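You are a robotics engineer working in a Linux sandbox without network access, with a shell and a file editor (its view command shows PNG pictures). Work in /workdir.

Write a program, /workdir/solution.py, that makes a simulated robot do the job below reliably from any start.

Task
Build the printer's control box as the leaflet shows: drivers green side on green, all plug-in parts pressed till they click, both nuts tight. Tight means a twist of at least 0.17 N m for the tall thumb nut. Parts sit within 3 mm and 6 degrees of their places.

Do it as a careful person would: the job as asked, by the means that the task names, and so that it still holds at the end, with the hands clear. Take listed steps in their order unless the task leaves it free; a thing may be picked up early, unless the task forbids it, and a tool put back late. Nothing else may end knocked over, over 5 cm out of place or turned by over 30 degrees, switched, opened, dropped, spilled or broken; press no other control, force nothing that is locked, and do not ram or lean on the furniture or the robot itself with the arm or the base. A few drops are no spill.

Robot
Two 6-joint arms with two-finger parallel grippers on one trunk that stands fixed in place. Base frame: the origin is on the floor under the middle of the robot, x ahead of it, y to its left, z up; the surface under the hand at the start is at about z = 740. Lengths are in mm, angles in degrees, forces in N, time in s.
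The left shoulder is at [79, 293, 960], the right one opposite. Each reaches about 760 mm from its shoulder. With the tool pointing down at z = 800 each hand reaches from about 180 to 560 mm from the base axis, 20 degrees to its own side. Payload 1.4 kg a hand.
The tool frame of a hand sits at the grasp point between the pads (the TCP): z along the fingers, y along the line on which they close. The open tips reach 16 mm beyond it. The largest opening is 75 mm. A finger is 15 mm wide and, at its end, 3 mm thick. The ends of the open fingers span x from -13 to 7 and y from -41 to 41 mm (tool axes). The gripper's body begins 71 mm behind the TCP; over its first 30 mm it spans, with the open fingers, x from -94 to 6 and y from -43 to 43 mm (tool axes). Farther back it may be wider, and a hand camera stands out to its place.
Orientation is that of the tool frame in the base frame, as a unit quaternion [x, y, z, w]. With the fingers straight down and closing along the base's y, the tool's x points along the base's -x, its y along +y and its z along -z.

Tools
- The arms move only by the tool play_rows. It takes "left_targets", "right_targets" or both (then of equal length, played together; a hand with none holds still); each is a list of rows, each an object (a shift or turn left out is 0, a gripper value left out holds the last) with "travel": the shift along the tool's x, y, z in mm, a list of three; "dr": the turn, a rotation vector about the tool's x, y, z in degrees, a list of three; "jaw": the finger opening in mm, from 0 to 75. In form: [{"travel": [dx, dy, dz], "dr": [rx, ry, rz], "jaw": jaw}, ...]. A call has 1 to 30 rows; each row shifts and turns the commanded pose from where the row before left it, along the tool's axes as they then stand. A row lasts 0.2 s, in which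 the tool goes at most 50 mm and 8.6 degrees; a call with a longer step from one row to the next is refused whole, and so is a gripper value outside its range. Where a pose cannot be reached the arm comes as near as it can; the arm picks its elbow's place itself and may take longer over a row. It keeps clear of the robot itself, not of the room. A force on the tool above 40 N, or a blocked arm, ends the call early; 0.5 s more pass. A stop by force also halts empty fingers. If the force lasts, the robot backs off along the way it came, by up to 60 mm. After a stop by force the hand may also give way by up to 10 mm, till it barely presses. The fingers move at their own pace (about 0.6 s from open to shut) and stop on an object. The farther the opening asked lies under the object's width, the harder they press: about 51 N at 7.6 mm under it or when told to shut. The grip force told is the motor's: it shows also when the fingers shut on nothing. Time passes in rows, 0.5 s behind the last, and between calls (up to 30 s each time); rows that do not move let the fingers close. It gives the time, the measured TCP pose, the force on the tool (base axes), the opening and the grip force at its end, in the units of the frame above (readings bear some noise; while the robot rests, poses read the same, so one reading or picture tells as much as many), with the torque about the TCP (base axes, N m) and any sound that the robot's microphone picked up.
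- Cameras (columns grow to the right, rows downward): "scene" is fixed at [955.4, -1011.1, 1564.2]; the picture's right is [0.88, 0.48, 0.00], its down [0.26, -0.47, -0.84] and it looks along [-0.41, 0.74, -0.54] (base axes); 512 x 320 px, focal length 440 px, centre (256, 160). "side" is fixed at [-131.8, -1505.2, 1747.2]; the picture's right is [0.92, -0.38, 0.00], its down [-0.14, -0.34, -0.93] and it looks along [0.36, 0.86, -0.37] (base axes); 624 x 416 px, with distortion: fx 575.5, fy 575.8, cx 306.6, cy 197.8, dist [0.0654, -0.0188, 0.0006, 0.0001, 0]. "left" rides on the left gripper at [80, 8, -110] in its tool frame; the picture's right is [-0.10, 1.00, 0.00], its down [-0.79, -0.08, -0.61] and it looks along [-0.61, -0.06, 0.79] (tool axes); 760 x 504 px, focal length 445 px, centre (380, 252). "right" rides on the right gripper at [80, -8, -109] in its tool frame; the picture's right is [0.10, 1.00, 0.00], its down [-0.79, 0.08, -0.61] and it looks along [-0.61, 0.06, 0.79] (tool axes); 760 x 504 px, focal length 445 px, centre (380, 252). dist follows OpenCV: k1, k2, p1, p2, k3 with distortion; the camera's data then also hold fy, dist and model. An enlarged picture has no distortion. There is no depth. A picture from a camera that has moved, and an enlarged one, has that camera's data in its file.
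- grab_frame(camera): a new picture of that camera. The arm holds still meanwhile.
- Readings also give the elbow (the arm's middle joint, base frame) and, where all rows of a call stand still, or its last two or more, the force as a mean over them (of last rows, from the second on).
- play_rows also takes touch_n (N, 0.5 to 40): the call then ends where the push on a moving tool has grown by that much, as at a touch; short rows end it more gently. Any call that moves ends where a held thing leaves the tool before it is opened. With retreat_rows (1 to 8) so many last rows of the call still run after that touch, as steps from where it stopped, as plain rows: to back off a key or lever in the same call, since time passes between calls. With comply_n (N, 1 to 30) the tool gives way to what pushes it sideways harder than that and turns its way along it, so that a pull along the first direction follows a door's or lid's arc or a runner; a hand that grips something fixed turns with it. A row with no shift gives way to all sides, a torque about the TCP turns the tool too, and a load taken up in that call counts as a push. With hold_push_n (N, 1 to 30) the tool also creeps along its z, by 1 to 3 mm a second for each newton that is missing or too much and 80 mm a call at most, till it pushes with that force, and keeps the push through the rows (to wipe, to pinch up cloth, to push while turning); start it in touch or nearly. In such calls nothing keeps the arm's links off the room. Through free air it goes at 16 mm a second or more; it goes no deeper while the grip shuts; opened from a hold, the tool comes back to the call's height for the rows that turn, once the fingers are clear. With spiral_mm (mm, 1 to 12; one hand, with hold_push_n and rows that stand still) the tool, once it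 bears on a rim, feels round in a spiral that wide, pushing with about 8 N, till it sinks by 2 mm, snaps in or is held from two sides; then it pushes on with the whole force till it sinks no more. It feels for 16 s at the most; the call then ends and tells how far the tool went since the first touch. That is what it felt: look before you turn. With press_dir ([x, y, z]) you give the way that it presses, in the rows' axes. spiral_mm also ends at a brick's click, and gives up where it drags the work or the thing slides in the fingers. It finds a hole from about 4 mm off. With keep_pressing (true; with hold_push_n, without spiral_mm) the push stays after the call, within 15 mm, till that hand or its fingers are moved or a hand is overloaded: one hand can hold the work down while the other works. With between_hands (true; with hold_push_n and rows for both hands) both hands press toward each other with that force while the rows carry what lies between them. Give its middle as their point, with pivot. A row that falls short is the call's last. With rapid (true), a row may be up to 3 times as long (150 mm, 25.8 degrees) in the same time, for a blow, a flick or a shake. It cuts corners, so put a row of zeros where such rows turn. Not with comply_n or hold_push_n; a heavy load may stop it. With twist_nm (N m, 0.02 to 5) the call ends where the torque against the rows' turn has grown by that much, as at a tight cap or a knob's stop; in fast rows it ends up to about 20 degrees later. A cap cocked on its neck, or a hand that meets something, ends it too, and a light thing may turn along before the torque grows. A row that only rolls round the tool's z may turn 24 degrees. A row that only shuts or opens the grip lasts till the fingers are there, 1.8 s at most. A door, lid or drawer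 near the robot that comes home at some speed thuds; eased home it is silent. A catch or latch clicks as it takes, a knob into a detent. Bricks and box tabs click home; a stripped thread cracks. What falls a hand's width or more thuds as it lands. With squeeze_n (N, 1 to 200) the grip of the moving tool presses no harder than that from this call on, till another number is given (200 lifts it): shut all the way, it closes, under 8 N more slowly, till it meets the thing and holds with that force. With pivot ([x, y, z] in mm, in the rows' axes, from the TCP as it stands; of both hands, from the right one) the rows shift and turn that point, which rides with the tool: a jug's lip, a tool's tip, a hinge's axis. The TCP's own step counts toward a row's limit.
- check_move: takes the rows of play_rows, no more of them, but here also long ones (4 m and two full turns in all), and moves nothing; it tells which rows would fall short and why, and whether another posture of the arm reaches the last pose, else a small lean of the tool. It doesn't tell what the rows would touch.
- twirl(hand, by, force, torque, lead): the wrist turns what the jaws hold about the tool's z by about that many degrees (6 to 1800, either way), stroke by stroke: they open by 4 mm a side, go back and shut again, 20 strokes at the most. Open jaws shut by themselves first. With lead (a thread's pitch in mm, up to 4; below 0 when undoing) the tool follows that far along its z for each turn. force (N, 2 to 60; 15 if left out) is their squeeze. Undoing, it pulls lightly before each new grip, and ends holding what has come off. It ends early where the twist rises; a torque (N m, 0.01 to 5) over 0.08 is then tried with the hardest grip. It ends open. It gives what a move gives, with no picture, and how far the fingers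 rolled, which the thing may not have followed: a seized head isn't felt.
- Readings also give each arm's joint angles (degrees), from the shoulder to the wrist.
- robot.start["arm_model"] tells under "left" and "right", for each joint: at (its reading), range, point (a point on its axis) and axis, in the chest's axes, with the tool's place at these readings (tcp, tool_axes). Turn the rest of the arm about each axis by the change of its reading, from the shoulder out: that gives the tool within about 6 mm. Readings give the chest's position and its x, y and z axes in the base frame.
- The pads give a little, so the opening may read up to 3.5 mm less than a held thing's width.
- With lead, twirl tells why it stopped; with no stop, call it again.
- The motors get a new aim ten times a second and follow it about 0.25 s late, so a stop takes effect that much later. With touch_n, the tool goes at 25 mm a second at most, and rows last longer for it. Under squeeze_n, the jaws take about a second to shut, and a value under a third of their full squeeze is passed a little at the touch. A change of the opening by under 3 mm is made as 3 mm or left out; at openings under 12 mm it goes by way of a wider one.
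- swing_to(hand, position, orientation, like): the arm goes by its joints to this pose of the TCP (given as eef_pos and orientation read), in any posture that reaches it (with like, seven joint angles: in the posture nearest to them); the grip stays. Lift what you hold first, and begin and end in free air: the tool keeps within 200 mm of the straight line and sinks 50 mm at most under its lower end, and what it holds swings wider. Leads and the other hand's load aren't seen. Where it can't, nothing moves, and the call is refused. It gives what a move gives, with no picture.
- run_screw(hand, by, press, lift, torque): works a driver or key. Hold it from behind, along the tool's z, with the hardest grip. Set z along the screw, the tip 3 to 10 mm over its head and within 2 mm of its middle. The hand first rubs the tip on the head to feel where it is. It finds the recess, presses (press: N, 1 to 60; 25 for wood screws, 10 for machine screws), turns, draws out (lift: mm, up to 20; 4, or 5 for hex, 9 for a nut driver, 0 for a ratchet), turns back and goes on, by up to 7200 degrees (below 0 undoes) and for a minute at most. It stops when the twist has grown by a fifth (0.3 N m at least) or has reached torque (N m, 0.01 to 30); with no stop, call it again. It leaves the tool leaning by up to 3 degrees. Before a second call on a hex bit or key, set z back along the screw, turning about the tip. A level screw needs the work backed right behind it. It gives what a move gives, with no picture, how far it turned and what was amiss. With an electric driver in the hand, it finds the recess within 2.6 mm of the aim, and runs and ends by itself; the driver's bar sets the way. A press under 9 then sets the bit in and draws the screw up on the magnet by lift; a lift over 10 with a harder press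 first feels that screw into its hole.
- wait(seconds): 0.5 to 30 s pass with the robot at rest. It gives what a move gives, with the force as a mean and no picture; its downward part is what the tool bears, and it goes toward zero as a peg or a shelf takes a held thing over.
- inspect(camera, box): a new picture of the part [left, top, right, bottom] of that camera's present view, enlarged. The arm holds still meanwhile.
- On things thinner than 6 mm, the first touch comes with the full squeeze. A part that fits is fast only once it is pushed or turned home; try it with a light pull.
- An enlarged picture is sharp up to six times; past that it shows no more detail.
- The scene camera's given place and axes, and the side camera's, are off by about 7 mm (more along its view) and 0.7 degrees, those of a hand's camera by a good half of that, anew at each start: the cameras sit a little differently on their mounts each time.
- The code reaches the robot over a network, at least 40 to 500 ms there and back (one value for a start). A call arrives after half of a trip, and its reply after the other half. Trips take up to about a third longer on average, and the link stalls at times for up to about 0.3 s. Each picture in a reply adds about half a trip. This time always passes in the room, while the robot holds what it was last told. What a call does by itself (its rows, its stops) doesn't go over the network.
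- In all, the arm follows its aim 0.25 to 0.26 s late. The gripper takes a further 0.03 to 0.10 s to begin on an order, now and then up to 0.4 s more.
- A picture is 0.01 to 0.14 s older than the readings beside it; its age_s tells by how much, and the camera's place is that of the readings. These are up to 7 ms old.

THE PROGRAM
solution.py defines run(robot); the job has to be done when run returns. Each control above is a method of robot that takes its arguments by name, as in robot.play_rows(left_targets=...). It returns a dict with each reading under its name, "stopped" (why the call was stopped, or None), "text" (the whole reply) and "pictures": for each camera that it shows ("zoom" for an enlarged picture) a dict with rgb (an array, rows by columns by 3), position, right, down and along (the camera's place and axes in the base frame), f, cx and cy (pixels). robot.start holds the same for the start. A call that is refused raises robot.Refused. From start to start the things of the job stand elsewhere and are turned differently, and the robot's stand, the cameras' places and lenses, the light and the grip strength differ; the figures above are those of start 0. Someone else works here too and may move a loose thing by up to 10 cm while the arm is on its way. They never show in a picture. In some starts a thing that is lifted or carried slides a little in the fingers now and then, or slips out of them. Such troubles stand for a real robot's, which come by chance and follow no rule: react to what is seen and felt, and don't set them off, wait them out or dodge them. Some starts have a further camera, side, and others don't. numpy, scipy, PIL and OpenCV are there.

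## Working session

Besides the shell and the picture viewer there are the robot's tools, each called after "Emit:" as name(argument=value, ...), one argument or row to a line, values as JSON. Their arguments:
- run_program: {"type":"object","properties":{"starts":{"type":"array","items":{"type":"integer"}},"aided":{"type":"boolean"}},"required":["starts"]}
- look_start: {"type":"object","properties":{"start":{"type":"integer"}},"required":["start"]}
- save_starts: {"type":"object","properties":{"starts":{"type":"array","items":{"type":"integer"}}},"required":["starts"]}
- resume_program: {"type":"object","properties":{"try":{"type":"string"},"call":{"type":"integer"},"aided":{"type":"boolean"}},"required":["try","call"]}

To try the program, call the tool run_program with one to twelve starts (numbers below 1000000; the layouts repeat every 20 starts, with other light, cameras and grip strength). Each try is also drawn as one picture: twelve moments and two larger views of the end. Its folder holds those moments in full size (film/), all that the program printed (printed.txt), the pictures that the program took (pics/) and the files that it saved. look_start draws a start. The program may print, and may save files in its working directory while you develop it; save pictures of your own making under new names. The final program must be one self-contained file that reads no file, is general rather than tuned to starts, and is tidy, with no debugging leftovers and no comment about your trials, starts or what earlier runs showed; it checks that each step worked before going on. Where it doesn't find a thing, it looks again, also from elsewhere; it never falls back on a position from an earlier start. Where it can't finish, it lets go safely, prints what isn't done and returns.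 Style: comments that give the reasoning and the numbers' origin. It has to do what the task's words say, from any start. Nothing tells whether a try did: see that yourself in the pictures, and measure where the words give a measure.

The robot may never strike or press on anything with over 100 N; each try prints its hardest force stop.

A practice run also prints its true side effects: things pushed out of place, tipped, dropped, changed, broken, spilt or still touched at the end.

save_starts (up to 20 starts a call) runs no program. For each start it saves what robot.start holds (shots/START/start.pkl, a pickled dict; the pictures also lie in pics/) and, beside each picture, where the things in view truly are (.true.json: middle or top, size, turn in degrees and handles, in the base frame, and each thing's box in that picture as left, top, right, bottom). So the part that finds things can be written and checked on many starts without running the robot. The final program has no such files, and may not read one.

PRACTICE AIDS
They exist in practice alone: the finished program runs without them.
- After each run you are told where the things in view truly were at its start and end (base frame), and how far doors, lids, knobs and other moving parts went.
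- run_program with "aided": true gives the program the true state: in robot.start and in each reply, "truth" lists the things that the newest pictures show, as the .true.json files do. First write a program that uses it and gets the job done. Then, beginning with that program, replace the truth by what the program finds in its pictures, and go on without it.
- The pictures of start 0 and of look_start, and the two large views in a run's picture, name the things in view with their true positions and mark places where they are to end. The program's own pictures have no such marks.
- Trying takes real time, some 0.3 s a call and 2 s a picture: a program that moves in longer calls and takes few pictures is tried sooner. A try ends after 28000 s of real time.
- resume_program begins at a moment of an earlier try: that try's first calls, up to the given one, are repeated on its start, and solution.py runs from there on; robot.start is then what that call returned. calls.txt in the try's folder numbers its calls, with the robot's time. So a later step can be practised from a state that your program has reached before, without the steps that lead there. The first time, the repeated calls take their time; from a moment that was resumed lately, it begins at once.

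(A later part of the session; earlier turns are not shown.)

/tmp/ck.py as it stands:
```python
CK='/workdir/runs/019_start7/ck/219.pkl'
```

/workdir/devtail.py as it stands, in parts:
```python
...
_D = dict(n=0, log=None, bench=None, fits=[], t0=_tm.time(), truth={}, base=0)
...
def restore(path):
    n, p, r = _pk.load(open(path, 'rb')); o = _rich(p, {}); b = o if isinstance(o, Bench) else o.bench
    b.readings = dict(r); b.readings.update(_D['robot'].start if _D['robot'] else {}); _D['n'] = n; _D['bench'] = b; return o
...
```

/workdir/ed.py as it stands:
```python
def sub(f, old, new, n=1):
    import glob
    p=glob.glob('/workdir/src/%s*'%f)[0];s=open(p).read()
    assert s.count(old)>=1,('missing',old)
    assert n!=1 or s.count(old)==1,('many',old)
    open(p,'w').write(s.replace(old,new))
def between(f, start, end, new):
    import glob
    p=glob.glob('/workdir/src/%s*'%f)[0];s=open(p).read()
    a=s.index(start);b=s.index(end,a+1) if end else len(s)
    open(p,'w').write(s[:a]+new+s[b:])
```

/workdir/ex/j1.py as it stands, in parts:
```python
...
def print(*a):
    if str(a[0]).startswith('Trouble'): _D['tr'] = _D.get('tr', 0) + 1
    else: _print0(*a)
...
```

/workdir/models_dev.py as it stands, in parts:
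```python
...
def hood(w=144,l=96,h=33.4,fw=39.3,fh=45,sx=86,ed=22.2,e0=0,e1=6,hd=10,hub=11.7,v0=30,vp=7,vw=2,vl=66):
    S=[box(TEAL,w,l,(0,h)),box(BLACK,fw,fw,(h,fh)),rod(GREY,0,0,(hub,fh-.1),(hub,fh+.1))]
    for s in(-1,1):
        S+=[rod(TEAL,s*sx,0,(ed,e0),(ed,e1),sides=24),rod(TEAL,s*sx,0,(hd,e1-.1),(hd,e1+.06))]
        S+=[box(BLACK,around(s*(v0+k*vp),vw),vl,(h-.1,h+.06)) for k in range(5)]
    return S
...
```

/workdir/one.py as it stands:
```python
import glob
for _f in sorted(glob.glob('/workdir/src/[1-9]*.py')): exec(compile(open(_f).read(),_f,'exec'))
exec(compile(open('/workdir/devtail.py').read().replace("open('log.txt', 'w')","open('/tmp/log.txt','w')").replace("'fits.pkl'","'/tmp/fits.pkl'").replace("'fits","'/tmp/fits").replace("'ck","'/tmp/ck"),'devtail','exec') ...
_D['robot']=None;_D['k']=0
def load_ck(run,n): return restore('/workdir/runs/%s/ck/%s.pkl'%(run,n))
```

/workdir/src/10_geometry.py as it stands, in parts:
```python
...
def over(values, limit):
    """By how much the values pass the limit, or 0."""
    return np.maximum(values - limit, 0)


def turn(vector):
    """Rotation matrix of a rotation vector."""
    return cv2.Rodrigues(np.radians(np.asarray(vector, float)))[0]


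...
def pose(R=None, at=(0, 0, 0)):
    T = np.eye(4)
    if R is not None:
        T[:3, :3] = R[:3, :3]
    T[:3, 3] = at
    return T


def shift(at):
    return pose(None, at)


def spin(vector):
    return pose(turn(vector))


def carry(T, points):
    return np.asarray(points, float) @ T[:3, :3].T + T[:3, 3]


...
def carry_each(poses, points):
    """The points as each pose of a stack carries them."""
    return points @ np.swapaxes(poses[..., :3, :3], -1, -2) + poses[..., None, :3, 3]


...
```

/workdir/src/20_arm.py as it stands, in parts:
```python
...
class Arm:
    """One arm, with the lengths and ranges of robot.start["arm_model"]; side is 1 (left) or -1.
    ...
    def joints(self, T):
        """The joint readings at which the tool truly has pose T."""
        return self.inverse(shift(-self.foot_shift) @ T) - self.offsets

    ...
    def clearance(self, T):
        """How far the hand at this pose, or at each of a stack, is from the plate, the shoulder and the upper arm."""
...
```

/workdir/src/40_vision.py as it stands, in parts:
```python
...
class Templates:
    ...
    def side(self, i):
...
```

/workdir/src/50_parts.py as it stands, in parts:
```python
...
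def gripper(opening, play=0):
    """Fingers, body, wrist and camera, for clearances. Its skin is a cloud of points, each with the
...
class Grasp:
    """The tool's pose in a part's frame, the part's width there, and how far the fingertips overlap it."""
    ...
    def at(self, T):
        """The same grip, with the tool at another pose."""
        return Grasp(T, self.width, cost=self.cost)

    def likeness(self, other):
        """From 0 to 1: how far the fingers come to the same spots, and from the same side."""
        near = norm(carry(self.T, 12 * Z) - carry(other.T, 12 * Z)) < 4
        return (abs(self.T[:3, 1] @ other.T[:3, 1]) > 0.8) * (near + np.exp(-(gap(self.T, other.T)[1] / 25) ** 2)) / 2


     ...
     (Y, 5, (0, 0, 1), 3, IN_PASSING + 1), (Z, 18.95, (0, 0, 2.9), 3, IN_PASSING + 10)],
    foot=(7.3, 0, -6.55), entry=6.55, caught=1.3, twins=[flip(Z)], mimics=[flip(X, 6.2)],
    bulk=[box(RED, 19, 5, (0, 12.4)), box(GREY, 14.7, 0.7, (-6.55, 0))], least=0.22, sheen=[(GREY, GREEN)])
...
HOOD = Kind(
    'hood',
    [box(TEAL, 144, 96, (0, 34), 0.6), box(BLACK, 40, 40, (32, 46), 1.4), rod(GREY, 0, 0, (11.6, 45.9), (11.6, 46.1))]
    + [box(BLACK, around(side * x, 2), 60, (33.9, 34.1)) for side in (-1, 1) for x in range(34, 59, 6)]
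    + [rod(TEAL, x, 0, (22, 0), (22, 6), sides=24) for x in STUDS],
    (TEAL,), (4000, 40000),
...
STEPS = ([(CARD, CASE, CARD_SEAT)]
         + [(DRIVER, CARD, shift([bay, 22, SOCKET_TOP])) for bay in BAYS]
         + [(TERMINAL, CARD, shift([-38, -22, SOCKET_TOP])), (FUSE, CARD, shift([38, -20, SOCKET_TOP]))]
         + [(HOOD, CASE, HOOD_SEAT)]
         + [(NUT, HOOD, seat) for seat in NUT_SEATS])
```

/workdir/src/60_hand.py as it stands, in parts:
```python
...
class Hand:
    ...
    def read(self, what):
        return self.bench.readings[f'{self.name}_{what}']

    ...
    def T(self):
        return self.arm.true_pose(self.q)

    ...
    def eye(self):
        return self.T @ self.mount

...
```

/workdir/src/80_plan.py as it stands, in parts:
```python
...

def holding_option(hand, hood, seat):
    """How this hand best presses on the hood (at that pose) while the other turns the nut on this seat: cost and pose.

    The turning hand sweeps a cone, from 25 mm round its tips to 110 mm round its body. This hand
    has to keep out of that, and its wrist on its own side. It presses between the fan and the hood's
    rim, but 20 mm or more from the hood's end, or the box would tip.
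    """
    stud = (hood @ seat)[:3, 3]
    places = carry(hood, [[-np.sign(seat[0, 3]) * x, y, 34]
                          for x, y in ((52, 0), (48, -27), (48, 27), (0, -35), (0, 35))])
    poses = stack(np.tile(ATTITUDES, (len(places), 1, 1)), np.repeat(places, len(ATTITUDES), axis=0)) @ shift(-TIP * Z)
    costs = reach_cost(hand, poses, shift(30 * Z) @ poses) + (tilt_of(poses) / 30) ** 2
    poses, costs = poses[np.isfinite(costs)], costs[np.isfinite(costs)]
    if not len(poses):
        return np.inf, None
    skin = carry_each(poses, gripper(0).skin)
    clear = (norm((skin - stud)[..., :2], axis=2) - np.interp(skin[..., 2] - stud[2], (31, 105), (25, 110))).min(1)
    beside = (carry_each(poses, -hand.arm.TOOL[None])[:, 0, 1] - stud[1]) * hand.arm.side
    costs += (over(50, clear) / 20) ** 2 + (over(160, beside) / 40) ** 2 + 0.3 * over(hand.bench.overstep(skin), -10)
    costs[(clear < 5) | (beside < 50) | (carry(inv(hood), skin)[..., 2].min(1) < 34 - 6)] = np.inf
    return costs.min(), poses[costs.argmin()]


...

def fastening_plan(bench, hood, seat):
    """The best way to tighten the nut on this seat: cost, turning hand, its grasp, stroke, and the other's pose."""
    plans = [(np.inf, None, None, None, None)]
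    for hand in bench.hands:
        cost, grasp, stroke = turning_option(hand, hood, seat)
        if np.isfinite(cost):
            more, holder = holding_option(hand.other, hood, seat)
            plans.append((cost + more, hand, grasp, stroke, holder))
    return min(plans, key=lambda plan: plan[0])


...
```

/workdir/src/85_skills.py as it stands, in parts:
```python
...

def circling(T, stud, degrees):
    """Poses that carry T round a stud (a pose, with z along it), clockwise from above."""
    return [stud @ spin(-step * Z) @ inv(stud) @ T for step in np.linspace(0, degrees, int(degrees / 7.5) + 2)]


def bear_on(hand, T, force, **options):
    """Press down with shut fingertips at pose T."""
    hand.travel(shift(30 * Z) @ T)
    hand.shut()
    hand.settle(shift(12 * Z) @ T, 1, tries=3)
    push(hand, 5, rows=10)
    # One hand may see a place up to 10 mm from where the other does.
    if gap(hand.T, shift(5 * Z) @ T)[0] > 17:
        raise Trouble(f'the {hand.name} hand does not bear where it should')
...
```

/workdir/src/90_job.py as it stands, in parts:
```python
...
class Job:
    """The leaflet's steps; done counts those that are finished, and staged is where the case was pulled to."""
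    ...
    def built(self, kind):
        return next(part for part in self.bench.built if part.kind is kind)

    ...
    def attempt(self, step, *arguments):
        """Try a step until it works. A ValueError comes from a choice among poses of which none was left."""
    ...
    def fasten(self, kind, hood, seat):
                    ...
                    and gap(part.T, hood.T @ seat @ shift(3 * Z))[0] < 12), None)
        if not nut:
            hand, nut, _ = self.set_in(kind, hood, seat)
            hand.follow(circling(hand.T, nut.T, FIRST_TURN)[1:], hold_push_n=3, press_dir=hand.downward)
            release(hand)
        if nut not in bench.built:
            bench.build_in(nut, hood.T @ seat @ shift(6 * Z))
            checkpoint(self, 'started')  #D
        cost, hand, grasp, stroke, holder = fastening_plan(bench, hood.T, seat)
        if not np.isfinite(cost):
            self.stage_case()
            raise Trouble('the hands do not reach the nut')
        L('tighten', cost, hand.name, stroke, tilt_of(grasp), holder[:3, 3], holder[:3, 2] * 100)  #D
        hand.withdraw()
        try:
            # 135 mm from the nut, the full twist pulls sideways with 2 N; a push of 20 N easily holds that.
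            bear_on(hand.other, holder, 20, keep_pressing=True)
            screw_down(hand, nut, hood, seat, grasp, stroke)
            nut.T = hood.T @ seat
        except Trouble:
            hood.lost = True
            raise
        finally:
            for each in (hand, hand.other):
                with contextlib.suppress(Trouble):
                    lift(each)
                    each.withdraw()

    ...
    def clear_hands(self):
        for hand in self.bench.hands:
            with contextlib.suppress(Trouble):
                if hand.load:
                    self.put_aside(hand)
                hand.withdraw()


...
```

```bash
cd /workdir; export OMP_NUM_THREADS=1; cat > /tmp/t8.py <<'E'
exec(open('/workdir/one.py').read())
import glob,re,os
def links(arm,T):
    q=arm.joints(T); R,at=np.eye(3),arm.foot; pts=[at]
    for vector, link in ((-arm.side*q[0]*Z, arm.SHOULDER*X),(q[1]*Y,arm.UPPER*Z),((q[2]-90)*Y,arm.FORE*X+arm.KINK*Z),(q[3]*Y,arm.WRIST*X)):
        R=R@turn(vector); at=at+R@link; pts.append(at)
    return np.array(pts)
def seg(p): return np.vstack([np.linspace(p[i],p[i+1],10) for i in (2,3)])
for f in sorted(glob.glob('runs/029*/log.txt')+glob.glob('runs/031*/log.txt')):
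    run=f.split('/')[1]; txt=open(f).read()
    for m in re.finditer(r'checkpoint (\d+) started',txt):
        n=int(m[1])
        if not os.path.exists(f'runs/{run}/ck/{n}.pkl'): continue
        job=load_ck(run,n); b=job.bench; hood=job.built(HOOD); seat=STEPS[job.done][2]
        cost,hand,grasp,stroke,holder=fastening_plan(b,hood.T,seat)
        if hand is None: continue
        way=np.array(circling(hood.T@grasp,hood.T@seat,stroke)); way=np.vstack([way,[way[0]@shift(-z*Z) for z in (20,45,70)]])
        d=norm(carry_each(way,Arm.HULL)[:,:,None]-carry(holder,Arm.HULL),axis=3)-Arm.BALLS[:,3:]-Arm.BALLS[:,3]
        i=np.unravel_index(d.argmin(),d.shape)
        H=seg(links(hand.other.arm,holder))
        d2=norm(carry_each(way,Arm.HULL)[:,:,None]-H,axis=3)-Arm.BALLS[:,3:]
        d3=min((norm(seg(links(hand.arm,T))[:,None]-carry(holder,Arm.HULL),axis=2)-Arm.BALLS[:,3]).min() for T in way)
        bad=len(re.findall('would meet the other',txt[m.end():m.end()+6000]))
        print(run,n,hand.name,'cost %.1f'%cost,'balls %.0f'%d.min(),[int(k) for k in i],'start %.0f'%d[[0,-1,-2,-3]].min(),'ball-link %.0f %.0f'%(d2.min(),d3),'BAD'*bool(bad))
E
python3 /tmp/t8.py
```

```text
029_start300 753 left cost 2.9 balls -23 [18, 7, 5] start 24 ball-link 129 111 
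029_start300 996 right cost 3.1 balls -18 [16, 3, 9] start 24 ball-link 126 106 
029_start303 828 left cost 3.2 balls -3 [19, 7, 5] start 23 ball-link 121 123 
029_start303 1050 right cost 3.5 balls -18 [17, 3, 5] start 28 ball-link 119 113 
029_start304 1009 left cost 3.5 balls -43 [18, 7, 4] start 6 ball-link 79 78 
029_start304 1246 right cost 7.4 balls 19 [10, 3, 9] start 24 ball-link 149 138 
029_start305 771 right cost 4.0 balls -2 [3, 7, 9] start 6 ball-link 137 146 
029_start305 1022 left cost 2.7 balls -18 [18, 7, 5] start 27 ball-link 133 120 
029_start306 782 right cost 3.0 balls -18 [18, 3, 5] start 31 ball-link 127 107 
029_start306 1021 left cost 4.6 balls -35 [17, 7, 5] start 24 ball-link 107 104 
029_start307 892 right cost 2.8 balls -20 [17, 3, 9] start 27 ball-link 121 103 
029_start307 1101 left cost 2.9 balls -22 [16, 7, 5] start 25 ball-link 122 110 
029_start308 742 right cost 3.8 balls -0 [8, 3, 9] start 3 ball-link 130 142 
029_start308 977 left cost 3.0 balls -15 [18, 7, 5] start 29 ball-link 134 117 
029_start309 842 right cost 3.2 balls -23 [17, 3, 9] start 24 ball-link 131 104 
029_start309 1026 left cost 2.9 balls -19 [19, 7, 5] start 21 ball-link 120 126 
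029_start311 827 left cost 2.9 balls -3 [19, 7, 5] start 22 ball-link 126 129 
029_start311 1050 right cost 3.5 balls -18 [10, 7, 5] start 32 ball-link 129 112 
029_start312 858 right cost 3.9 balls -1 [5, 3, 9] start 25 ball-link 141 149 
029_start312 1077 left cost 3.8 balls -41 [18, 3, 4] start 9 ball-link 109 93 
029_start315 904 left cost 3.5 balls -11 [19, 7, 5] start 17 ball-link 115 120 
029_start315 1134 right cost 3.0 balls -19 [13, 3, 5] start 16 ball-link 125 90 
029_start316 797 right cost 3.0 balls -22 [16, 3, 9] start 23 ball-link 129 99 
029_start316 1020 left cost 2.8 balls -20 [19, 7, 5] start 20 ball-link 115 123 
031_start1001 856 right cost 3.1 balls -20 [9, 7, 9] start 27 ball-link 125 110 
031_start1001 1102 left cost 2.8 balls -20 [18, 7, 5] start 26 ball-link 127 115 
031_start1007 790 left cost 3.0 balls -8 [19, 7, 5] start 24 ball-link 128 123 
031_start1007 1015 right cost 3.2 balls -17 [10, 7, 9] start 31 ball-link 123 98 
031_start1010 738 left cost 4.7 balls -7 [19, 9, 4] start 5 ball-link 81 104 
031_start1010 945 right cost 4.1 balls -5 [10, 7, 5] start 23 ball-link 124 150 
031_start1013 742 left cost 4.8 balls -30 [0, 0, 3] start -30 ball-link 64 118 BAD
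031_start1013 1155 right cost 3.0 balls -19 [12, 7, 5] start 41 ball-link 119 116 
031_start1017 813 right cost 2.9 balls -17 [6, 3, 9] start -9 ball-link 121 107 
031_start1017 1050 left cost 2.9 balls -19 [19, 7, 5] start 20 ball-link 122 121 
031_start401 867 right cost 2.8 balls -18 [10, 7, 9] start 31 ball-link 126 107 
031_start401 1137 left cost 2.8 balls -22 [18, 7, 5] start 25 ball-link 127 114 
031_start403 749 left cost 2.9 balls -20 [19, 7, 5] start 20 ball-link 115 119 
031_start403 957 right cost 3.1 balls -21 [17, 3, 9] start 26 ball-link 120 102 
031_start405 930 right cost 3.9 balls -2 [3, 7, 9] start 7 ball-link 139 145 
031_start405 1123 left cost 2.8 balls -18 [18, 7, 5] start 27 ball-link 133 121 
031_start406 716 right cost 2.9 balls -18 [6, 3, 9] start -9 ball-link 119 97 
031_start406 983 left cost 2.9 balls -24 [18, 7, 5] start 23 ball-link 111 114 
031_start409 1175 right cost 3.0 balls -22 [17, 3, 9] start 25 ball-link 131 104 
031_start409 1381 left cost 2.9 balls -20 [16, 7, 5] start 24 ball-link 122 119 
031_start413 924 right cost 2.7 balls -17 [11, 7, 5] start 37 ball-link 121 108 
031_start413 1141 left cost 4.1 balls -47 [18, 7, 4] start 1 ball-link 82 86 BAD
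031_start415 804 right cost 3.3 balls -15 [6, 7, 5] start 27 ball-link 128 87 
031_start415 1036 left cost 3.1 balls -19 [16, 7, 5] start 24 ball-link 126 113 
```

```bash
cd /workdir; export OMP_NUM_THREADS=1; cat > /tmp/t9.py <<'E'
exec(open('/tmp/t8.py').read().split("for f in sorted")[0])
def hull(o):
    h=Arm.HULL.copy().astype(float); h[3:,1]-=np.sign(h[3:,1])*(75-o)/2; return h
for f in sorted(glob.glob('runs/029*/log.txt')+glob.glob('runs/031*/log.txt')):
    run=f.split('/')[1]; txt=open(f).read()
    for m in re.finditer(r'checkpoint (\d+) started',txt):
        n=int(m[1])
        job=load_ck(run,n); b=job.bench; hood=job.built(HOOD); seat=STEPS[job.done][2]
        cost,hand,grasp,stroke,holder=fastening_plan(b,hood.T,seat)
        way=np.array(circling(hood.T@grasp,hood.T@seat,stroke)); way=np.vstack([way,[way[0]@shift(-z*Z) for z in (20,45,70)]])
        d=norm(carry_each(way,hull(40))[:,:,None]-carry(holder,hull(0)),axis=3)-Arm.BALLS[:,3:]-Arm.BALLS[:,3]
        i=np.unravel_index(d.argmin(),d.shape)
        g=min(gripper(0).clearance(carry(inv(holder)@T,gripper(40).skin)).min() for T in way)
        bad=len(re.findall('would meet the other',txt[m.end():m.end()+6000]))
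        if d.min()<30 or bad or g<45: print(run,n,hand.name,'cost %.1f'%cost,'balls %.0f'%d.min(),[int(k) for k in i],'start',d[[0,-3,-2,-1]].min((1,2)).round(),'skin %.0f'%g,'BAD'*bool(bad), holder[:3,2].round(2),holder[:3,0].round(2),way[0][:3,0].round(2))
E
python3 /tmp/t9.py
```

```text
029_start300 753 left cost 2.9 balls 16 [19, 7, 5] start [29. 30. 37. 48.] skin 22  [-0.2  0.4 -0.9] [-0.9  0.3  0.3] [-0. -1. -0.]
029_start300 996 right cost 3.1 balls 17 [13, 3, 9] start [59. 50. 42. 41.] skin 23  [-0.2 -0.4 -0.9] [-0.9 -0.3  0.3] [ 0.9 -0.5 -0. ]
029_start303 828 left cost 3.2 balls 30 [6, 0, 0] start [56. 70. 75. 84.] skin 33  [ 0.1  0.5 -0.9] [-0.5  0.8  0.3] [-0.2 -1.   0. ]
029_start303 1050 right cost 3.5 balls 17 [11, 7, 5] start [72. 72. 76. 85.] skin 22  [-0.3 -0.4 -0.9] [ 0.2 -0.9  0.3] [ 0.8 -0.6 -0. ]
029_start304 1009 left cost 3.5 balls 1 [19, 7, 4] start [18. 22. 32. 47.] skin 25  [ 0.2  0.4 -0.9] [-0.9 -0.3 -0.3] [ 0.1 -1.  -0. ]
029_start305 771 right cost 4.0 balls 36 [3, 7, 9] start [44. 48. 49. 56.] skin 34  [-0.2 -0.4 -0.9] [-0.9 -0.3  0.3] [ 0.6 -0.8 -0.2]
029_start305 1022 left cost 2.7 balls 21 [19, 7, 5] start [31. 32. 38. 50.] skin 26  [-0.   0.5 -0.9] [-0.7  0.6  0.3] [-0.3 -1.   0. ]
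029_start306 782 right cost 3.0 balls 17 [18, 3, 5] start [59. 59. 64. 73.] skin 23  [-0.3 -0.4 -0.9] [ 0.2 -0.9  0.3] [ 0.9 -0.4 -0. ]
029_start306 1021 left cost 4.6 balls 7 [19, 7, 5] start [40. 40. 47. 58.] skin 19  [ 0.1  0.5 -0.9] [-0.5  0.8  0.3] [-0.9 -0.3  0. ]
029_start307 892 right cost 2.8 balls 16 [9, 7, 9] start [67. 66. 60. 59.] skin 23  [-0.3 -0.3 -0.9] [-0.9  0.   0.3] [ 0.8 -0.6 -0. ]
029_start307 1101 left cost 2.9 balls 15 [19, 7, 5] start [25. 26. 33. 45.] skin 22  [-0.   0.5 -0.9] [-0.7  0.6  0.3] [-0.5 -0.9 -0. ]
029_start308 742 right cost 3.8 balls 36 [19, 0, 0] start [38. 50. 52. 59.] skin 27  [-0.  -0.5 -0.9] [-0.7 -0.6  0.3] [ 0.4 -0.9 -0.2]
029_start308 977 left cost 3.0 balls 23 [2, 0, 0] start [30. 31. 37. 49.] skin 26  [-0.2  0.4 -0.9] [-0.9  0.3  0.3] [ 0.1 -1.   0. ]
029_start309 842 right cost 3.2 balls 15 [9, 7, 9] start [67. 72. 67. 66.] skin 23  [-0.3 -0.3 -0.9] [-0.9  0.   0.3] [ 0.9 -0.5 -0. ]
029_start309 1026 left cost 2.9 balls 24 [4, 0, 0] start [43. 44. 50. 60.] skin 32  [ 0.1  0.5 -0.9] [-0.5  0.8  0.3] [-0.4 -0.9 -0. ]
029_start311 827 left cost 2.9 balls 29 [6, 0, 0] start [55. 69. 75. 84.] skin 32  [ 0.1  0.5 -0.9] [-0.5  0.8  0.3] [-0.2 -1.  -0. ]
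029_start311 1050 right cost 3.5 balls 17 [18, 3, 5] start [55. 56. 60. 70.] skin 24  [-0.3 -0.4 -0.9] [ 0.2 -0.9  0.3] [ 0.9 -0.4 -0. ]
029_start312 858 right cost 3.9 balls 5 [19, 0, 0] start [40. 47. 47. 53.] skin 12  [ 0.1 -0.5 -0.9] [-0.5 -0.8  0.3] [ 0.3 -0.9 -0.2]
029_start312 1077 left cost 3.8 balls 3 [11, 7, 4] start [61. 63. 70. 73.] skin 18  [ 0.   0.5 -0.9] [-0.7 -0.6 -0.3] [-0.5 -0.9 -0. ]
029_start315 904 left cost 3.5 balls 32 [6, 0, 0] start [50. 62. 73. 82.] skin 29  [-0.   0.5 -0.9] [-0.7  0.6  0.3] [-0. -1. -0.]
029_start315 1134 right cost 3.0 balls 16 [13, 3, 5] start [65. 67. 74. 78.] skin 23  [-0.3 -0.4 -0.9] [ 0.2 -0.9  0.3] [ 0.5 -0.9  0. ]
029_start316 797 right cost 3.0 balls 15 [13, 3, 9] start [60. 57. 50. 49.] skin 22  [-0.3 -0.3 -0.9] [-0.9  0.   0.3] [ 0.8 -0.7 -0. ]
029_start316 1020 left cost 2.8 balls 23 [4, 0, 0] start [42. 43. 49. 59.] skin 32  [ 0.1  0.5 -0.9] [-0.5  0.8  0.3] [-0.4 -0.9 -0. ]
031_start1001 856 right cost 3.1 balls 17 [9, 7, 9] start [69. 71. 65. 64.] skin 24  [-0.3 -0.3 -0.9] [-0.9  0.   0.3] [ 0.9 -0.5 -0. ]
031_start1001 1102 left cost 2.8 balls 20 [19, 7, 5] start [33. 34. 40. 52.] skin 26  [-0.   0.5 -0.9] [-0.7  0.6  0.3] [-0.3 -0.9  0. ]
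031_start1007 790 left cost 3.0 balls 27 [5, 0, 0] start [53. 57. 62. 72.] skin 33  [ 0.1  0.5 -0.9] [-0.5  0.8  0.3] [-0.2 -1.   0. ]
031_start1007 1015 right cost 3.2 balls 18 [10, 7, 9] start [71. 74. 69. 68.] skin 24  [-0.3 -0.3 -0.9] [-0.9  0.   0.3] [ 0.9 -0.5 -0. ]
031_start1010 738 left cost 4.7 balls 7 [5, 0, 2] start [34. 40. 51. 65.] skin 21  [ 0.2  0.3 -0.9] [-0.8  0.6  0. ] [-0. -1. -0.]
031_start1010 945 right cost 4.1 balls 34 [13, 7, 5] start [45. 41. 41. 47.] skin 32  [-0.3 -0.4 -0.9] [ 0.2 -0.9  0.3] [ 0.9 -0.4 -0.2]
031_start1013 742 left cost 4.8 balls -17 [3, 0, 2] start [-4. -3.  5. 18.] skin 2 BAD [ 0.2  0.3 -0.9] [-0.8  0.6  0. ] [-0.3 -0.9 -0.2]
031_start1013 1155 right cost 3.0 balls 18 [15, 7, 5] start [43. 43. 49. 59.] skin 23  [-0.3 -0.4 -0.9] [ 0.2 -0.9  0.3] [ 1.  -0.2 -0. ]
031_start1017 813 right cost 2.9 balls 18 [4, 3, 9] start [23. 30. 27. 25.] skin 24  [-0.2 -0.4 -0.9] [-0.9 -0.3  0.3] [-0.1 -1.  -0. ]
031_start1017 1050 left cost 2.9 balls 21 [4, 0, 0] start [41. 42. 48. 58.] skin 30  [-0.   0.5 -0.9] [-0.7  0.6  0.3] [-0.1 -1.  -0. ]
031_start401 867 right cost 2.8 balls 18 [16, 3, 9] start [72. 75. 77. 75.] skin 24  [-0.3 -0.3 -0.9] [-0.9  0.   0.3] [ 0.9 -0.4 -0. ]
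031_start401 1137 left cost 2.8 balls 19 [19, 7, 5] start [32. 33. 39. 51.] skin 25  [-0.   0.5 -0.9] [-0.7  0.6  0.3] [-0.3 -0.9 -0. ]
031_start403 749 left cost 2.9 balls 23 [4, 0, 0] start [40. 41. 47. 58.] skin 31  [-0.   0.5 -0.9] [-0.7  0.6  0.3] [-0.1 -1.  -0. ]
031_start403 957 right cost 3.1 balls 16 [9, 7, 9] start [67. 73. 67. 65.] skin 24  [-0.3 -0.3 -0.9] [-0.9  0.   0.3] [ 0.9 -0.5 -0. ]
031_start405 930 right cost 3.9 balls 36 [3, 7, 9] start [44. 48. 50. 56.] skin 35  [-0.2 -0.4 -0.9] [-0.9 -0.3  0.3] [ 0.6 -0.8 -0.2]
031_start405 1123 left cost 2.8 balls 20 [2, 0, 0] start [27. 28. 34. 46.] skin 25  [-0.   0.5 -0.9] [-0.7  0.6  0.3] [-0.2 -1.  -0. ]
031_start406 716 right cost 2.9 balls 18 [4, 3, 9] start [23. 29. 27. 26.] skin 24  [-0.2 -0.4 -0.9] [-0.9 -0.3  0.3] [-0.1 -1.  -0. ]
031_start406 983 left cost 2.9 balls 17 [19, 7, 5] start [33. 33. 40. 51.] skin 24  [-0.2  0.4 -0.9] [-0.9  0.3  0.3] [-0.1 -1.  -0. ]
031_start409 1175 right cost 3.0 balls 16 [9, 7, 9] start [67. 71. 65. 64.] skin 23  [-0.3 -0.3 -0.9] [-0.9  0.   0.3] [ 0.9 -0.5 -0. ]
031_start409 1381 left cost 2.9 balls 16 [19, 7, 5] start [24. 25. 32. 44.] skin 22  [-0.   0.5 -0.9] [-0.7  0.6  0.3] [-0.5 -0.9 -0. ]
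031_start413 924 right cost 2.7 balls 18 [14, 7, 5] start [47. 47. 53. 63.] skin 26  [-0.3 -0.4 -0.9] [ 0.2 -0.9  0.3] [ 1.  -0.3 -0. ]
031_start413 1141 left cost 4.1 balls -3 [19, 7, 4] start [19. 26. 38. 47.] skin 15 BAD [ 0.2  0.3 -0.9] [-0.8  0.6  0. ] [-0.9 -0.5  0. ]
031_start415 804 right cost 3.3 balls 18 [14, 3, 5] start [71. 74. 80. 77.] skin 23  [-0.3 -0.4 -0.9] [ 0.2 -0.9  0.3] [ 0.7 -0.8 -0. ]
031_start415 1036 left cost 3.1 balls 16 [19, 7, 5] start [24. 25. 32. 44.] skin 23  [ 0.1  0.5 -0.9] [-0.5  0.8  0.3] [-0.7 -0.7  0. ]
```

```bash
cd /workdir; export OMP_NUM_THREADS=1; cp -r src bak_ctx13a; cat > /tmp/e1.py <<'E'
import sys; sys.path.append('/workdir')
from ed import *
sub('50','entry=6.55, caught=1.3,','entry=6.55, caught=0.4,')
sub('80','''def holding_option(hand, hood, seat):
    """How this hand best presses on the hood (at that pose) while the other turns the nut on this seat: cost and pose.

    The turning hand sweeps a cone, from 25 mm round its tips to 110 mm round its body. This hand
    has to keep out of that, and its wrist on its own side. It presses between the fan and the hood's
    rim, but 20 mm or more from the hood's end, or the box would tip.
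    """''','''def circling(T, stud, degrees):
    """Poses that carry T round a stud (a pose, with z along it), clockwise from above."""
    return [stud @ spin(-step * Z) @ inv(stud) @ T for step in np.linspace(0, degrees, int(degrees / 7.5) + 2)]


def holding_option(hand, hood, seat, sweep, shunned):
    """How this hand best presses on the hood (at that pose) while the other turns the nut on this seat: cost and pose.

    The turning hand goes through the poses of sweep, within a cone from 25 mm round its tips to 110 mm
    round its body. This hand has to keep out of that, and its wrist on its own side: the robot lets
    the other's camera no nearer to it than about 120 mm. It presses between the fan and the hood's
    rim, but 20 mm or more from the hood's end, or the box would tip.
    """''')
sub('80','''    beside = (carry_each(poses, -hand.arm.TOOL[None])[:, 0, 1] - stud[1]) * hand.arm.side
''','''    wrists, cameras = carry_each(poses, -Arm.TOOL[None]), carry_each(np.array(sweep), Arm.HULL[:1])[:, 0]
    beside = (wrists[:, 0, 1] - stud[1]) * hand.arm.side
''')
sub('80','''    costs[(clear < 5) |''','''    costs += (over(140, norm(wrists - cameras, axis=2).min(1)) / 10) ** 2
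    for grasp in shunned:
        costs += [4 * grasp.likeness(grasp.at(T)) for T in inv(hood) @ poses]
    costs[(clear < 5) |''')
sub('80','''def fastening_plan(bench, hood, seat):
    """The best way to tighten the nut on this seat: cost, turning hand, its grasp, stroke, and the other's pose."""''','''def fastening_plan(bench, hood, seat, shunned=()):
    """The best way to tighten the nut on this seat: cost, turning hand, its grasp, stroke, and the other's pose.
    shunned are ways of holding the hood that have gone wrong."""''')
sub('80','''            more, holder = holding_option(hand.other, hood, seat)''','''            more, holder = holding_option(hand.other, hood, seat, circling(hood @ grasp, hood @ seat, stroke), shunned)''')
sub('85','''def circling(T, stud, degrees):
    """Poses that carry T round a stud (a pose, with z along it), clockwise from above."""
    return [stud @ spin(-step * Z) @ inv(stud) @ T for step in np.linspace(0, degrees, int(degrees / 7.5) + 2)]


''','')
sub('90','fastening_plan(bench, hood.T, seat)','fastening_plan(bench, hood.T, seat, nut.failed)')
sub('90','''        except Trouble:
            hood.lost = True
''','''        except Trouble:
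            hood.lost = True
            nut.failed += [Grasp(inv(hood.T) @ holder, 0)] * (nut in bench.built)
''')
E
python3 /tmp/e1.py; python3 /tmp/t9.py | awk '{print}' | cut -c1-150 | grep -E "304|312|1010|1013|413|306"; python3 /tmp/t8.py | awk '$(NF-1)<105 || /BAD/' 
```

```text
029_start304 1009 left cost 3.9 balls 20 [19, 7, 5] start [31. 31. 38. 50.] skin 26  [-0.2  0.4 -0.9] [-0.9  0.3  0.3] [ 0.1 -1.  -0. ]
029_start306 782 right cost 3.0 balls 17 [18, 3, 5] start [59. 59. 64. 73.] skin 23  [-0.3 -0.4 -0.9] [ 0.2 -0.9  0.3] [ 0.9 -0.4 -0. ]
029_start306 1021 left cost 4.6 balls 7 [19, 7, 5] start [40. 40. 47. 58.] skin 19  [ 0.1  0.5 -0.9] [-0.5  0.8  0.3] [-0.9 -0.3  0. ]
029_start312 858 right cost 3.9 balls 5 [19, 0, 0] start [40. 47. 47. 53.] skin 12  [ 0.1 -0.5 -0.9] [-0.5 -0.8  0.3] [ 0.3 -0.9 -0.2]
029_start312 1077 left cost 3.8 balls 3 [11, 7, 4] start [61. 63. 70. 73.] skin 18  [ 0.   0.5 -0.9] [-0.7 -0.6 -0.3] [-0.5 -0.9 -0. ]
031_start1010 738 left cost 5.8 balls 38 [9, 0, 0] start [62. 70. 83. 87.] skin 29  [ 0.1  0.5 -0.9] [-0.5  0.8  0.3] [-0. -1. -0.]
031_start1010 945 right cost 4.1 balls 34 [13, 7, 5] start [45. 41. 41. 47.] skin 32  [-0.3 -0.4 -0.9] [ 0.2 -0.9  0.3] [ 0.9 -0.4 -0.2]
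031_start1013 742 left cost 5.2 balls -4 [21, 0, 0] start [ 6. -2. -4.  3.] skin 9 BAD [ 0.4  0.2 -0.9] [ 0.9 -0.3  0.3] [-0.3 -0.9 -0.2]
031_start1013 1155 right cost 3.0 balls 18 [15, 7, 5] start [43. 43. 49. 59.] skin 23  [-0.3 -0.4 -0.9] [ 0.2 -0.9  0.3] [ 1.  -0.2 -0. ]
031_start413 924 right cost 2.7 balls 18 [14, 7, 5] start [47. 47. 53. 63.] skin 26  [-0.3 -0.4 -0.9] [ 0.2 -0.9  0.3] [ 1.  -0.3 -0. ]
031_start413 1141 left cost 4.6 balls 24 [19, 7, 9] start [38. 39. 44. 55.] skin 30 BAD [ 0.4  0.2 -0.9] [ 0.9 -0.3  0.3] [-0.9 -0.5  0. ]
031_start1013 742 left cost 5.2 balls -7 [6, 0, 9] start -4 ball-link 108 129 BAD
031_start413 1141 left cost 4.6 balls -7 [19, 7, 9] start 24 ball-link 135 89 BAD
```

```bash
cd /workdir; export OMP_NUM_THREADS=1; cat > /tmp/e2.py <<'E'
import sys; sys.path.append('/workdir')
from ed import *
sub('80','''    The turning hand goes through the poses of sweep, within a cone from 25 mm round its tips to 110 mm
    round its body. This hand has to keep out of that, and its wrist on its own side: the robot lets
    the other's camera no nearer to it than about 120 mm. It presses between the fan and the hood's
    rim, but 20 mm or more from the hood's end, or the box would tip.
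''','''    The turning hand goes through the poses of sweep, within a cone from 25 mm round its tips to 110 mm
    round its body. This hand has to keep out of that, and its wrist on its own side. It presses
    between the fan and the hood's rim, but 20 mm or more from the hood's end, or the box would tip.
''')
sub('80','''    wrists, cameras = carry_each(poses, -Arm.TOOL[None]), carry_each(np.array(sweep), Arm.HULL[:1])[:, 0]
    beside = (wrists[:, 0, 1] - stud[1]) * hand.arm.side
''','''    balls = carry_each(poses, np.vstack([-Arm.TOOL, Arm.HULL[:3]]))
    beside = (balls[:, 0, 1] - stud[1]) * hand.arm.side
''')
sub('80','''    costs += (over(140, norm(wrists - cameras, axis=2).min(1)) / 10) ** 2
''','''    # The other's camera swings out farthest, and the robot keeps it a good 85 mm off this wrist.
    camera = carry_each(np.array(sweep), Arm.HULL[:1])[:, 0]
    apart = norm(balls[:, :, None] - camera, axis=3).min(2) - [87, *Arm.BALLS[:3, 3]] - Arm.BALLS[0, 3]
    costs += (over(20, apart.min(1)) / 8) ** 2
''')
E
python3 /tmp/e2.py; python3 /tmp/t9.py | cut -c1-150 | awk '$7<15 || $5>4.2 || /BAD/'; python3 /tmp/t8.py | awk '$(NF-1)<105 || /BAD/' 
```

```text
029_start306 1021 left cost 4.6 balls 7 [19, 7, 5] start [40. 40. 47. 58.] skin 19  [ 0.1  0.5 -0.9] [-0.5  0.8  0.3] [-0.9 -0.3  0. ]
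029_start312 858 right cost 4.9 balls 19 [3, 3, 8] start [22. 34. 42. 54.] skin 12  [ 0.1 -0.3 -0.9] [-0.9 -0.3  0. ] [ 0.3 -0.9 -0.2]
029_start312 1077 left cost 3.8 balls 3 [11, 7, 4] start [61. 63. 70. 73.] skin 18  [ 0.   0.5 -0.9] [-0.7 -0.6 -0.3] [-0.5 -0.9 -0. ]
031_start1010 738 left cost 5.8 balls 38 [9, 0, 0] start [62. 70. 83. 87.] skin 29  [ 0.1  0.5 -0.9] [-0.5  0.8  0.3] [-0. -1. -0.]
031_start1013 742 left cost 8.3 balls 9 [6, 0, 0] start [25. 31. 40. 49.] skin 11 BAD [ 0.1  0.5 -0.9] [-0.5  0.8  0.3] [-0.3 -0.9 -0.2]
031_start413 1141 left cost 4.6 balls 24 [19, 7, 9] start [38. 39. 44. 55.] skin 30 BAD [ 0.4  0.2 -0.9] [ 0.9 -0.3  0.3] [-0.9 -0.5  0. ]
031_start1013 742 left cost 8.3 balls -13 [2, 0, 5] start -8 ball-link 87 136 BAD
031_start413 1141 left cost 4.6 balls -7 [19, 7, 9] start 24 ball-link 135 89 BAD
```

```bash
cd /workdir; for r in runs/031_*; do echo "$r $(tail -1 $r/log.txt | cut -c1-12)"; grep TROUBLE $r/log.txt | sed 's/.*TROUBLE//; s/left\|right//' | sort | uniq -c | sort -rn | awk '{$1=$1; printf "   %s;", $0} END {print ""}'; done
```

```text
runs/031_start1001 1251   2596 
   3 something is in the way beside the terminal block;   2 the thumb nut is turned otherwise than it seemed;   2 something is in the way beside the fuse;   1 the terminal block is turned otherwise than it seemed;   1 the terminal block is not where it was;   1 the hood is not where it was;   1 the fuse is turned otherwise than it seemed;   1 the fuse could not be turned in the hands;   1 the card slipped in the hand;
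runs/031_start1007 1165   2410 
   3 something is in the way beside the fuse;   1 the motor driver slipped in the hand;   1 the fuse is not where it was;   1 the fuse could not be turned in the hands;
runs/031_start1010 1085   2095 

runs/031_start1013 1308   2460 
   19 the hand does not follow;   1 the terminal block slipped in the hand;   1 the fuse slipped in the hand;   1 the fuse is turned otherwise than it seemed;   1 the fuse could not be turned in the hands;
runs/031_start1017 1198   2246 
   1 the thumb nut slipped in the hand;   1 the hood slipped in the hand;
runs/031_start401 1282   2554 
   3 something is in the way beside the terminal block;   2 something is in the way beside the fuse;   1 the terminal block is turned otherwise than it seemed;   1 the terminal block is not where it was;   1 the fuse is turned otherwise than it seemed;   1 the fuse could not be turned in the hands;   1 the card does not show in the hand;   1 the card could not be turned in the hands;
runs/031_start403 1106   2236 
   2 the terminal block has slid in the hand;   2 the fuse is turned otherwise than it seemed;   1 the terminal block is turned otherwise than it seemed;
runs/031_start405 1272   2175 
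   1 the terminal block slipped in the hand;   1 the terminal block is turned otherwise than it seemed;   1 the fuse is turned otherwise than it seemed;   1 the card does not show in the hand;   1 the hand missed the terminal block;   1 something is in the way beside the fuse;
runs/031_start406 1131   1976 

runs/031_start409 1534   3093 
   5 something is in the way beside the fuse;   2 the fuse is turned otherwise than it seemed;   1 the motor driver is not where it was;   1 the fuse has turned in the hand;
runs/031_start413 1320   2715 
   4 the fuse could not be turned in the hands;   3 the fuse is turned otherwise than it seemed;   1 the motor driver slipped in the hand;   1 the fuse slipped in the hand;   1 the hand does not get to the hood;
runs/031_start415 1190   2313 
   1 no motor driver is to be found;
```

```bash
cd /workdir; cat rs.sh mk.sh ex/j1.py ex/j2.py; grep -n "def restore" -A22 devtail.py
```

```text
#!/bin/bash
# rs.sh try call [experiment]: builds a solution that resumes from that checkpoint
cd /workdir; echo "CK='/workdir/runs/$1/ck/$2.pkl'" > /tmp/ck.py; ./mk.sh /tmp/ck.py ${3:-ex/r.py}
#!/bin/bash
# mk.sh [experiment]: builds solution.py from src (+ harness + experiment)
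cd /workdir
if [ -z "$1" ]; then cat src/*.py | grep -v '#D$' > solution.py; else cat src/*.py devtail.py "$@" > solution.py; fi
python -m pyflakes solution.py 2>/dev/null | head; python -c "import ast;ast.parse(open('solution.py').read())"
class Late(BaseException): pass
class TooLate(BaseException): pass
REAL, PER = 11500, 900
_call1 = Bench.call
def _call2(self, control, **a):
    if _tm.time() - _D['t0'] > REAL and not _D.get('over'): _D['over'] = True; raise TooLate
    if self.readings['time_s'] > _D.get('limit', 1e9): _D['limit'] = 1e9; raise Late
    return _call1(self, control, **a)
Bench.call = _call2
_att = Job.attempt
def _att2(self, step, *a):
    _D['limit'] = self.bench.readings['time_s'] + PER
    try: return _att(self, step, *a)
    except (Late, Exception) as e:
        L('SKIP', repr(e), _tb.format_exc() if not isinstance(e, (Late, Trouble)) else ''); _print0('SKIP', self.done, repr(e)[:80])
        if step.__name__ != 'install' or not a[0].small: raise TooLate
        _D['limit'] = 1e9; self.clear_hands(); b = self.bench
        for p in b.built: p.lost = False
        b.parts = [p for p in b.parts if not p.lost]
    finally: _D['limit'] = 1e9
Job.attempt = _att2
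def print(*a):
    if str(a[0]).startswith('Trouble'): _D['tr'] = _D.get('tr', 0) + 1
    else: _print0(*a)
_run0 = run
def run(robot):
    _D['robot'] = robot
    try: _run0(robot)
    except TooLate: _print0('cut')
    except Exception as e: L('CRASH', _tb.format_exc()); _print0('CRASH', repr(e)[:100])
    _print0('troubles', _D.get('tr', 0), 'real', round(_tm.time() - _D['t0']), 'cpu', round(_tm.process_time()))
_inst = Job.install
def install(self, kind, *a):
    if kind in ONLY: _inst(self, kind, *a)
Job.install = install
ONLY = (CARD, HOOD)
104:def restore(path):
105-    n, p, r = _pk.load(open(path, 'rb')); o = _rich(p, {}); b = o if isinstance(o, Bench) else o.bench
106-    b.readings = dict(r); b.readings.update(_D['robot'].start if _D['robot'] else {}); _D['n'] = n; _D['bench'] = b; return o
107-_print0 = _bi.print
108-def desc(g): return 'w%.0f pad%s a%+.0f'%(g.width,carry(g.T,[1,0,12]),angle(g.T[:3,2],-Z)*np.sign(g.T[2,0]+1e-6))
109-def off(hand, base, seat):
110-    D = inv(base.T @ seat) @ hand.load.T; return 'off %s %s' % (D[:3, 3], turn_of(D))
111-def peek(cam, at, half=60, tag='peek'):
112-    """a zoom of the scene camera, for the record only"""
113-    p = _D['robot'].start['pictures'].get(cam) or _D.get('scene'); d = np.array(at) - p['position']
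114-    u = np.array([d @ p['right'], d @ p['down']]) / (d @ p['along']) * p['f'] + [p['cx'], p['cy']]
115-    _D['bench'].call('inspect', camera=cam, box=[float(v) for v in (u[0] - half, u[1] - half * .625, u[0] + half, u[1] + half * .625)])
116-def tru(name, near=None):
117-    ts = [t for t in _D['bench'].readings.get('truth', []) if name in t['name'] and (near is None or norm(near.middle - t['centre']) < 40)]
118-    return ' '.join('<%d %d %d y%d t%d>' % (*t['centre'], t['yaw'], t['tilt']) for t in ts)
119-def extra(*a): pass
```

```bash
cd /workdir; cat ex/r.py; cat > ex/r1.py <<'E'
def run(robot):
    _D['robot'] = robot
    job = restore(CK); Job.TRIES = 4
    job.attempt(job.install, *STEPS[job.done])
    job.clear_hands()
E
./rs.sh 031_start409 682 ex/r1.py
```

```text
def run(robot):
    _D['robot']=robot
    job=restore(CK)
    try: job.build()
    except Trouble as t: print('stopped',t)
    print('done',job.done,_D['n'],job.bench.readings['time_s'],round(_tm.time()-_D['t0']),round(_tm.process_time()))
```

Emit:
resume_program(
  try="031_start409",
  call=682,
  aided=true,
)

```text
start 409: the program ran to its end; ended at 1406 s after 36 calls; force stops 0; side effects: none; picture: runs/032_start409/film.png
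truly, at the start (base frame, mm): controller case middle [510.0, 50.0, 754.0], turned -90.0 degrees; controller card middle [507.0, -164.0, 758.0], turned 70.0 degrees; fan hood middle [356.0, 392.0, 768.0], turned 25.0 degrees; motor driver middle [385.0, -301.0, 757.0], turned 100.0 degrees; motor driver middle [424.0, -315.0, 758.0], turned -91.0 degrees; motor driver middle [485.0, -344.0, 758.0], turned 102.0 degrees; motor driver middle [341.0, -362.0, 757.0], turned -53.0 degrees; flat fuse middle [324.0, -72.0, 746.0], turned -130.0 degrees; terminal block middle [338.0, -292.0, 751.0], turned -105.0 degrees; tall thumb nut middle [320.0, 235.0, 754.0], turned -162.0 degrees; tall thumb nut middle [471.0, 260.0, 756.0], turned 81.0 degrees; circuit parts board middle [410.0, -230.0, 747.0], turned -90.0 degrees; fan hood board middle [418.0, 350.0, 743.0], turned -86.0 degrees; control box leaflet middle [733.0, 155.0, 873.0], turned -86.0 degrees
truly, at the end (base frame, mm): controller case middle [390.0, 49.0, 754.0], turned -119.0 degrees; controller card middle [394.0, 46.0, 761.0], turned -119.0 degrees; fan hood middle [356.0, 392.0, 768.0], turned 25.0 degrees; motor driver middle [407.0, 23.0, 768.0], turned -119.0 degrees; motor driver middle [434.0, 72.0, 768.0], turned -119.0 degrees; motor driver middle [393.0, -2.0, 768.0], turned -119.0 degrees; motor driver middle [421.0, 47.0, 768.0], turned -119.0 degrees; flat fuse middle [359.0, 23.0, 765.0], turned 61.0 degrees; terminal block middle [394.0, 90.0, 765.0], turned 61.0 degrees; tall thumb nut middle [320.0, 235.0, 754.0], turned -162.0 degrees; tall thumb nut middle [471.0, 260.0, 756.0], turned 81.0 degrees; fan hood board middle [418.0, 350.0, 743.0], turned -86.0 degrees; circuit parts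 board middle [410.0, -233.0, 747.0], turned -89.0 degrees; orange t-shirt middle [611.0, -522.0, 776.0], its own corners (two of the hem, then the upper outer ends) [[615.0, -601.0, 745.0], [607.0, -529.0, 745.0], [709.0, -473.0, 745.0], [534.0, -577.0, 745.0]], the middle of its top edge [633.0, -438.0, 749.0], 21% lying open; laundry bin middle [620.0, -525.0, 782.0], turned 0.0 degrees
```

```bash
cd /workdir; grep -E "peck|sits|TROUBLE" runs/032_start409/log.txt | cut -c1-120; ./rs.sh 031_start1013 742 ex/r1.py
```

```text
 709   1381 peck 0 fuse 0.5 5.5 off [-0.4  0.1  5.5] [0.1 0.1 0. ] votes 0.00
 717   1397 sits fuse 0.4 1.5 [-0.4 -0.5 -2.2] [ 1.2  0.8 -0.1]
```

Emit:
resume_program(
  try="031_start1013",
  call=742,
  aided=true,
)

```text
start 1013: the program ran to its end; ended at 1580 s after 150 calls; force stops 0; side effects: none; picture: runs/033_start1013/film.png
truly, at the start (base frame, mm): controller case middle [391.0, 101.0, 754.0], turned 33.0 degrees; controller card middle [419.0, -131.0, 757.0], turned -46.0 degrees; fan hood middle [371.0, 417.0, 768.0], turned -138.0 degrees; motor driver middle [235.0, -318.0, 757.0], turned -139.0 degrees; motor driver middle [278.0, -297.0, 757.0], turned 117.0 degrees; motor driver middle [174.0, -211.0, 748.0], turned 149.0 degrees; motor driver middle [330.0, -292.0, 758.0], turned -91.0 degrees; flat fuse middle [206.0, -121.0, 746.0], turned 1.0 degrees; terminal block middle [234.0, -269.0, 751.0], turned 166.0 degrees; tall thumb nut middle [204.0, 214.0, 750.0], turned 52.0 degrees; tall thumb nut middle [223.0, 396.0, 753.0], turned -109.0 degrees; circuit parts board middle [310.0, -180.0, 747.0], turned -90.0 degrees; fan hood board middle [314.0, 406.0, 743.0], turned -82.0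 degrees; control box leaflet middle [643.0, 130.0, 873.0], turned -92.0 degrees
truly, at the end (base frame, mm): controller case middle [395.0, 127.0, 754.0], turned 35.0 degrees; controller card middle [393.0, 130.0, 761.0], turned 35.0 degrees; fan hood middle [393.0, 131.0, 776.0], turned -145.0 degrees; motor driver middle [391.0, 156.0, 768.0], turned 35.0 degrees; motor driver middle [369.0, 140.0, 768.0], turned 35.0 degrees; motor driver middle [414.0, 172.0, 768.0], turned 35.0 degrees; motor driver middle [346.0, 124.0, 768.0], turned 35.0 degrees; flat fuse middle [435.0, 136.0, 765.0], turned -145.0 degrees; terminal block middle [374.0, 90.0, 765.0], turned -145.0 degrees; tall thumb nut middle [463.0, 180.0, 781.0], turned 17.0 degrees; tall thumb nut middle [223.0, 396.0, 753.0], turned -109.0 degrees; fan hood board middle [314.0, 406.0, 743.0], turned -82.0 degrees; orange t-shirt middle [511.0, -472.0, 776.0], its own corners (two of the hem, then the upper outer ends) [[516.0, -551.0, 745.0], [507.0, -479.0, 745.0], [609.0, -422.0, 745.0], [434.0, -527.0, 745.0]], the middle of its top edge [534.0, -388.0, 749.0], 21% lying open; circuit parts board middle [311.0, -183.0, 747.0], turned -89.0 degrees; laundry bin middle [520.0, -475.0, 782.0], turned 0.0 degrees
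```

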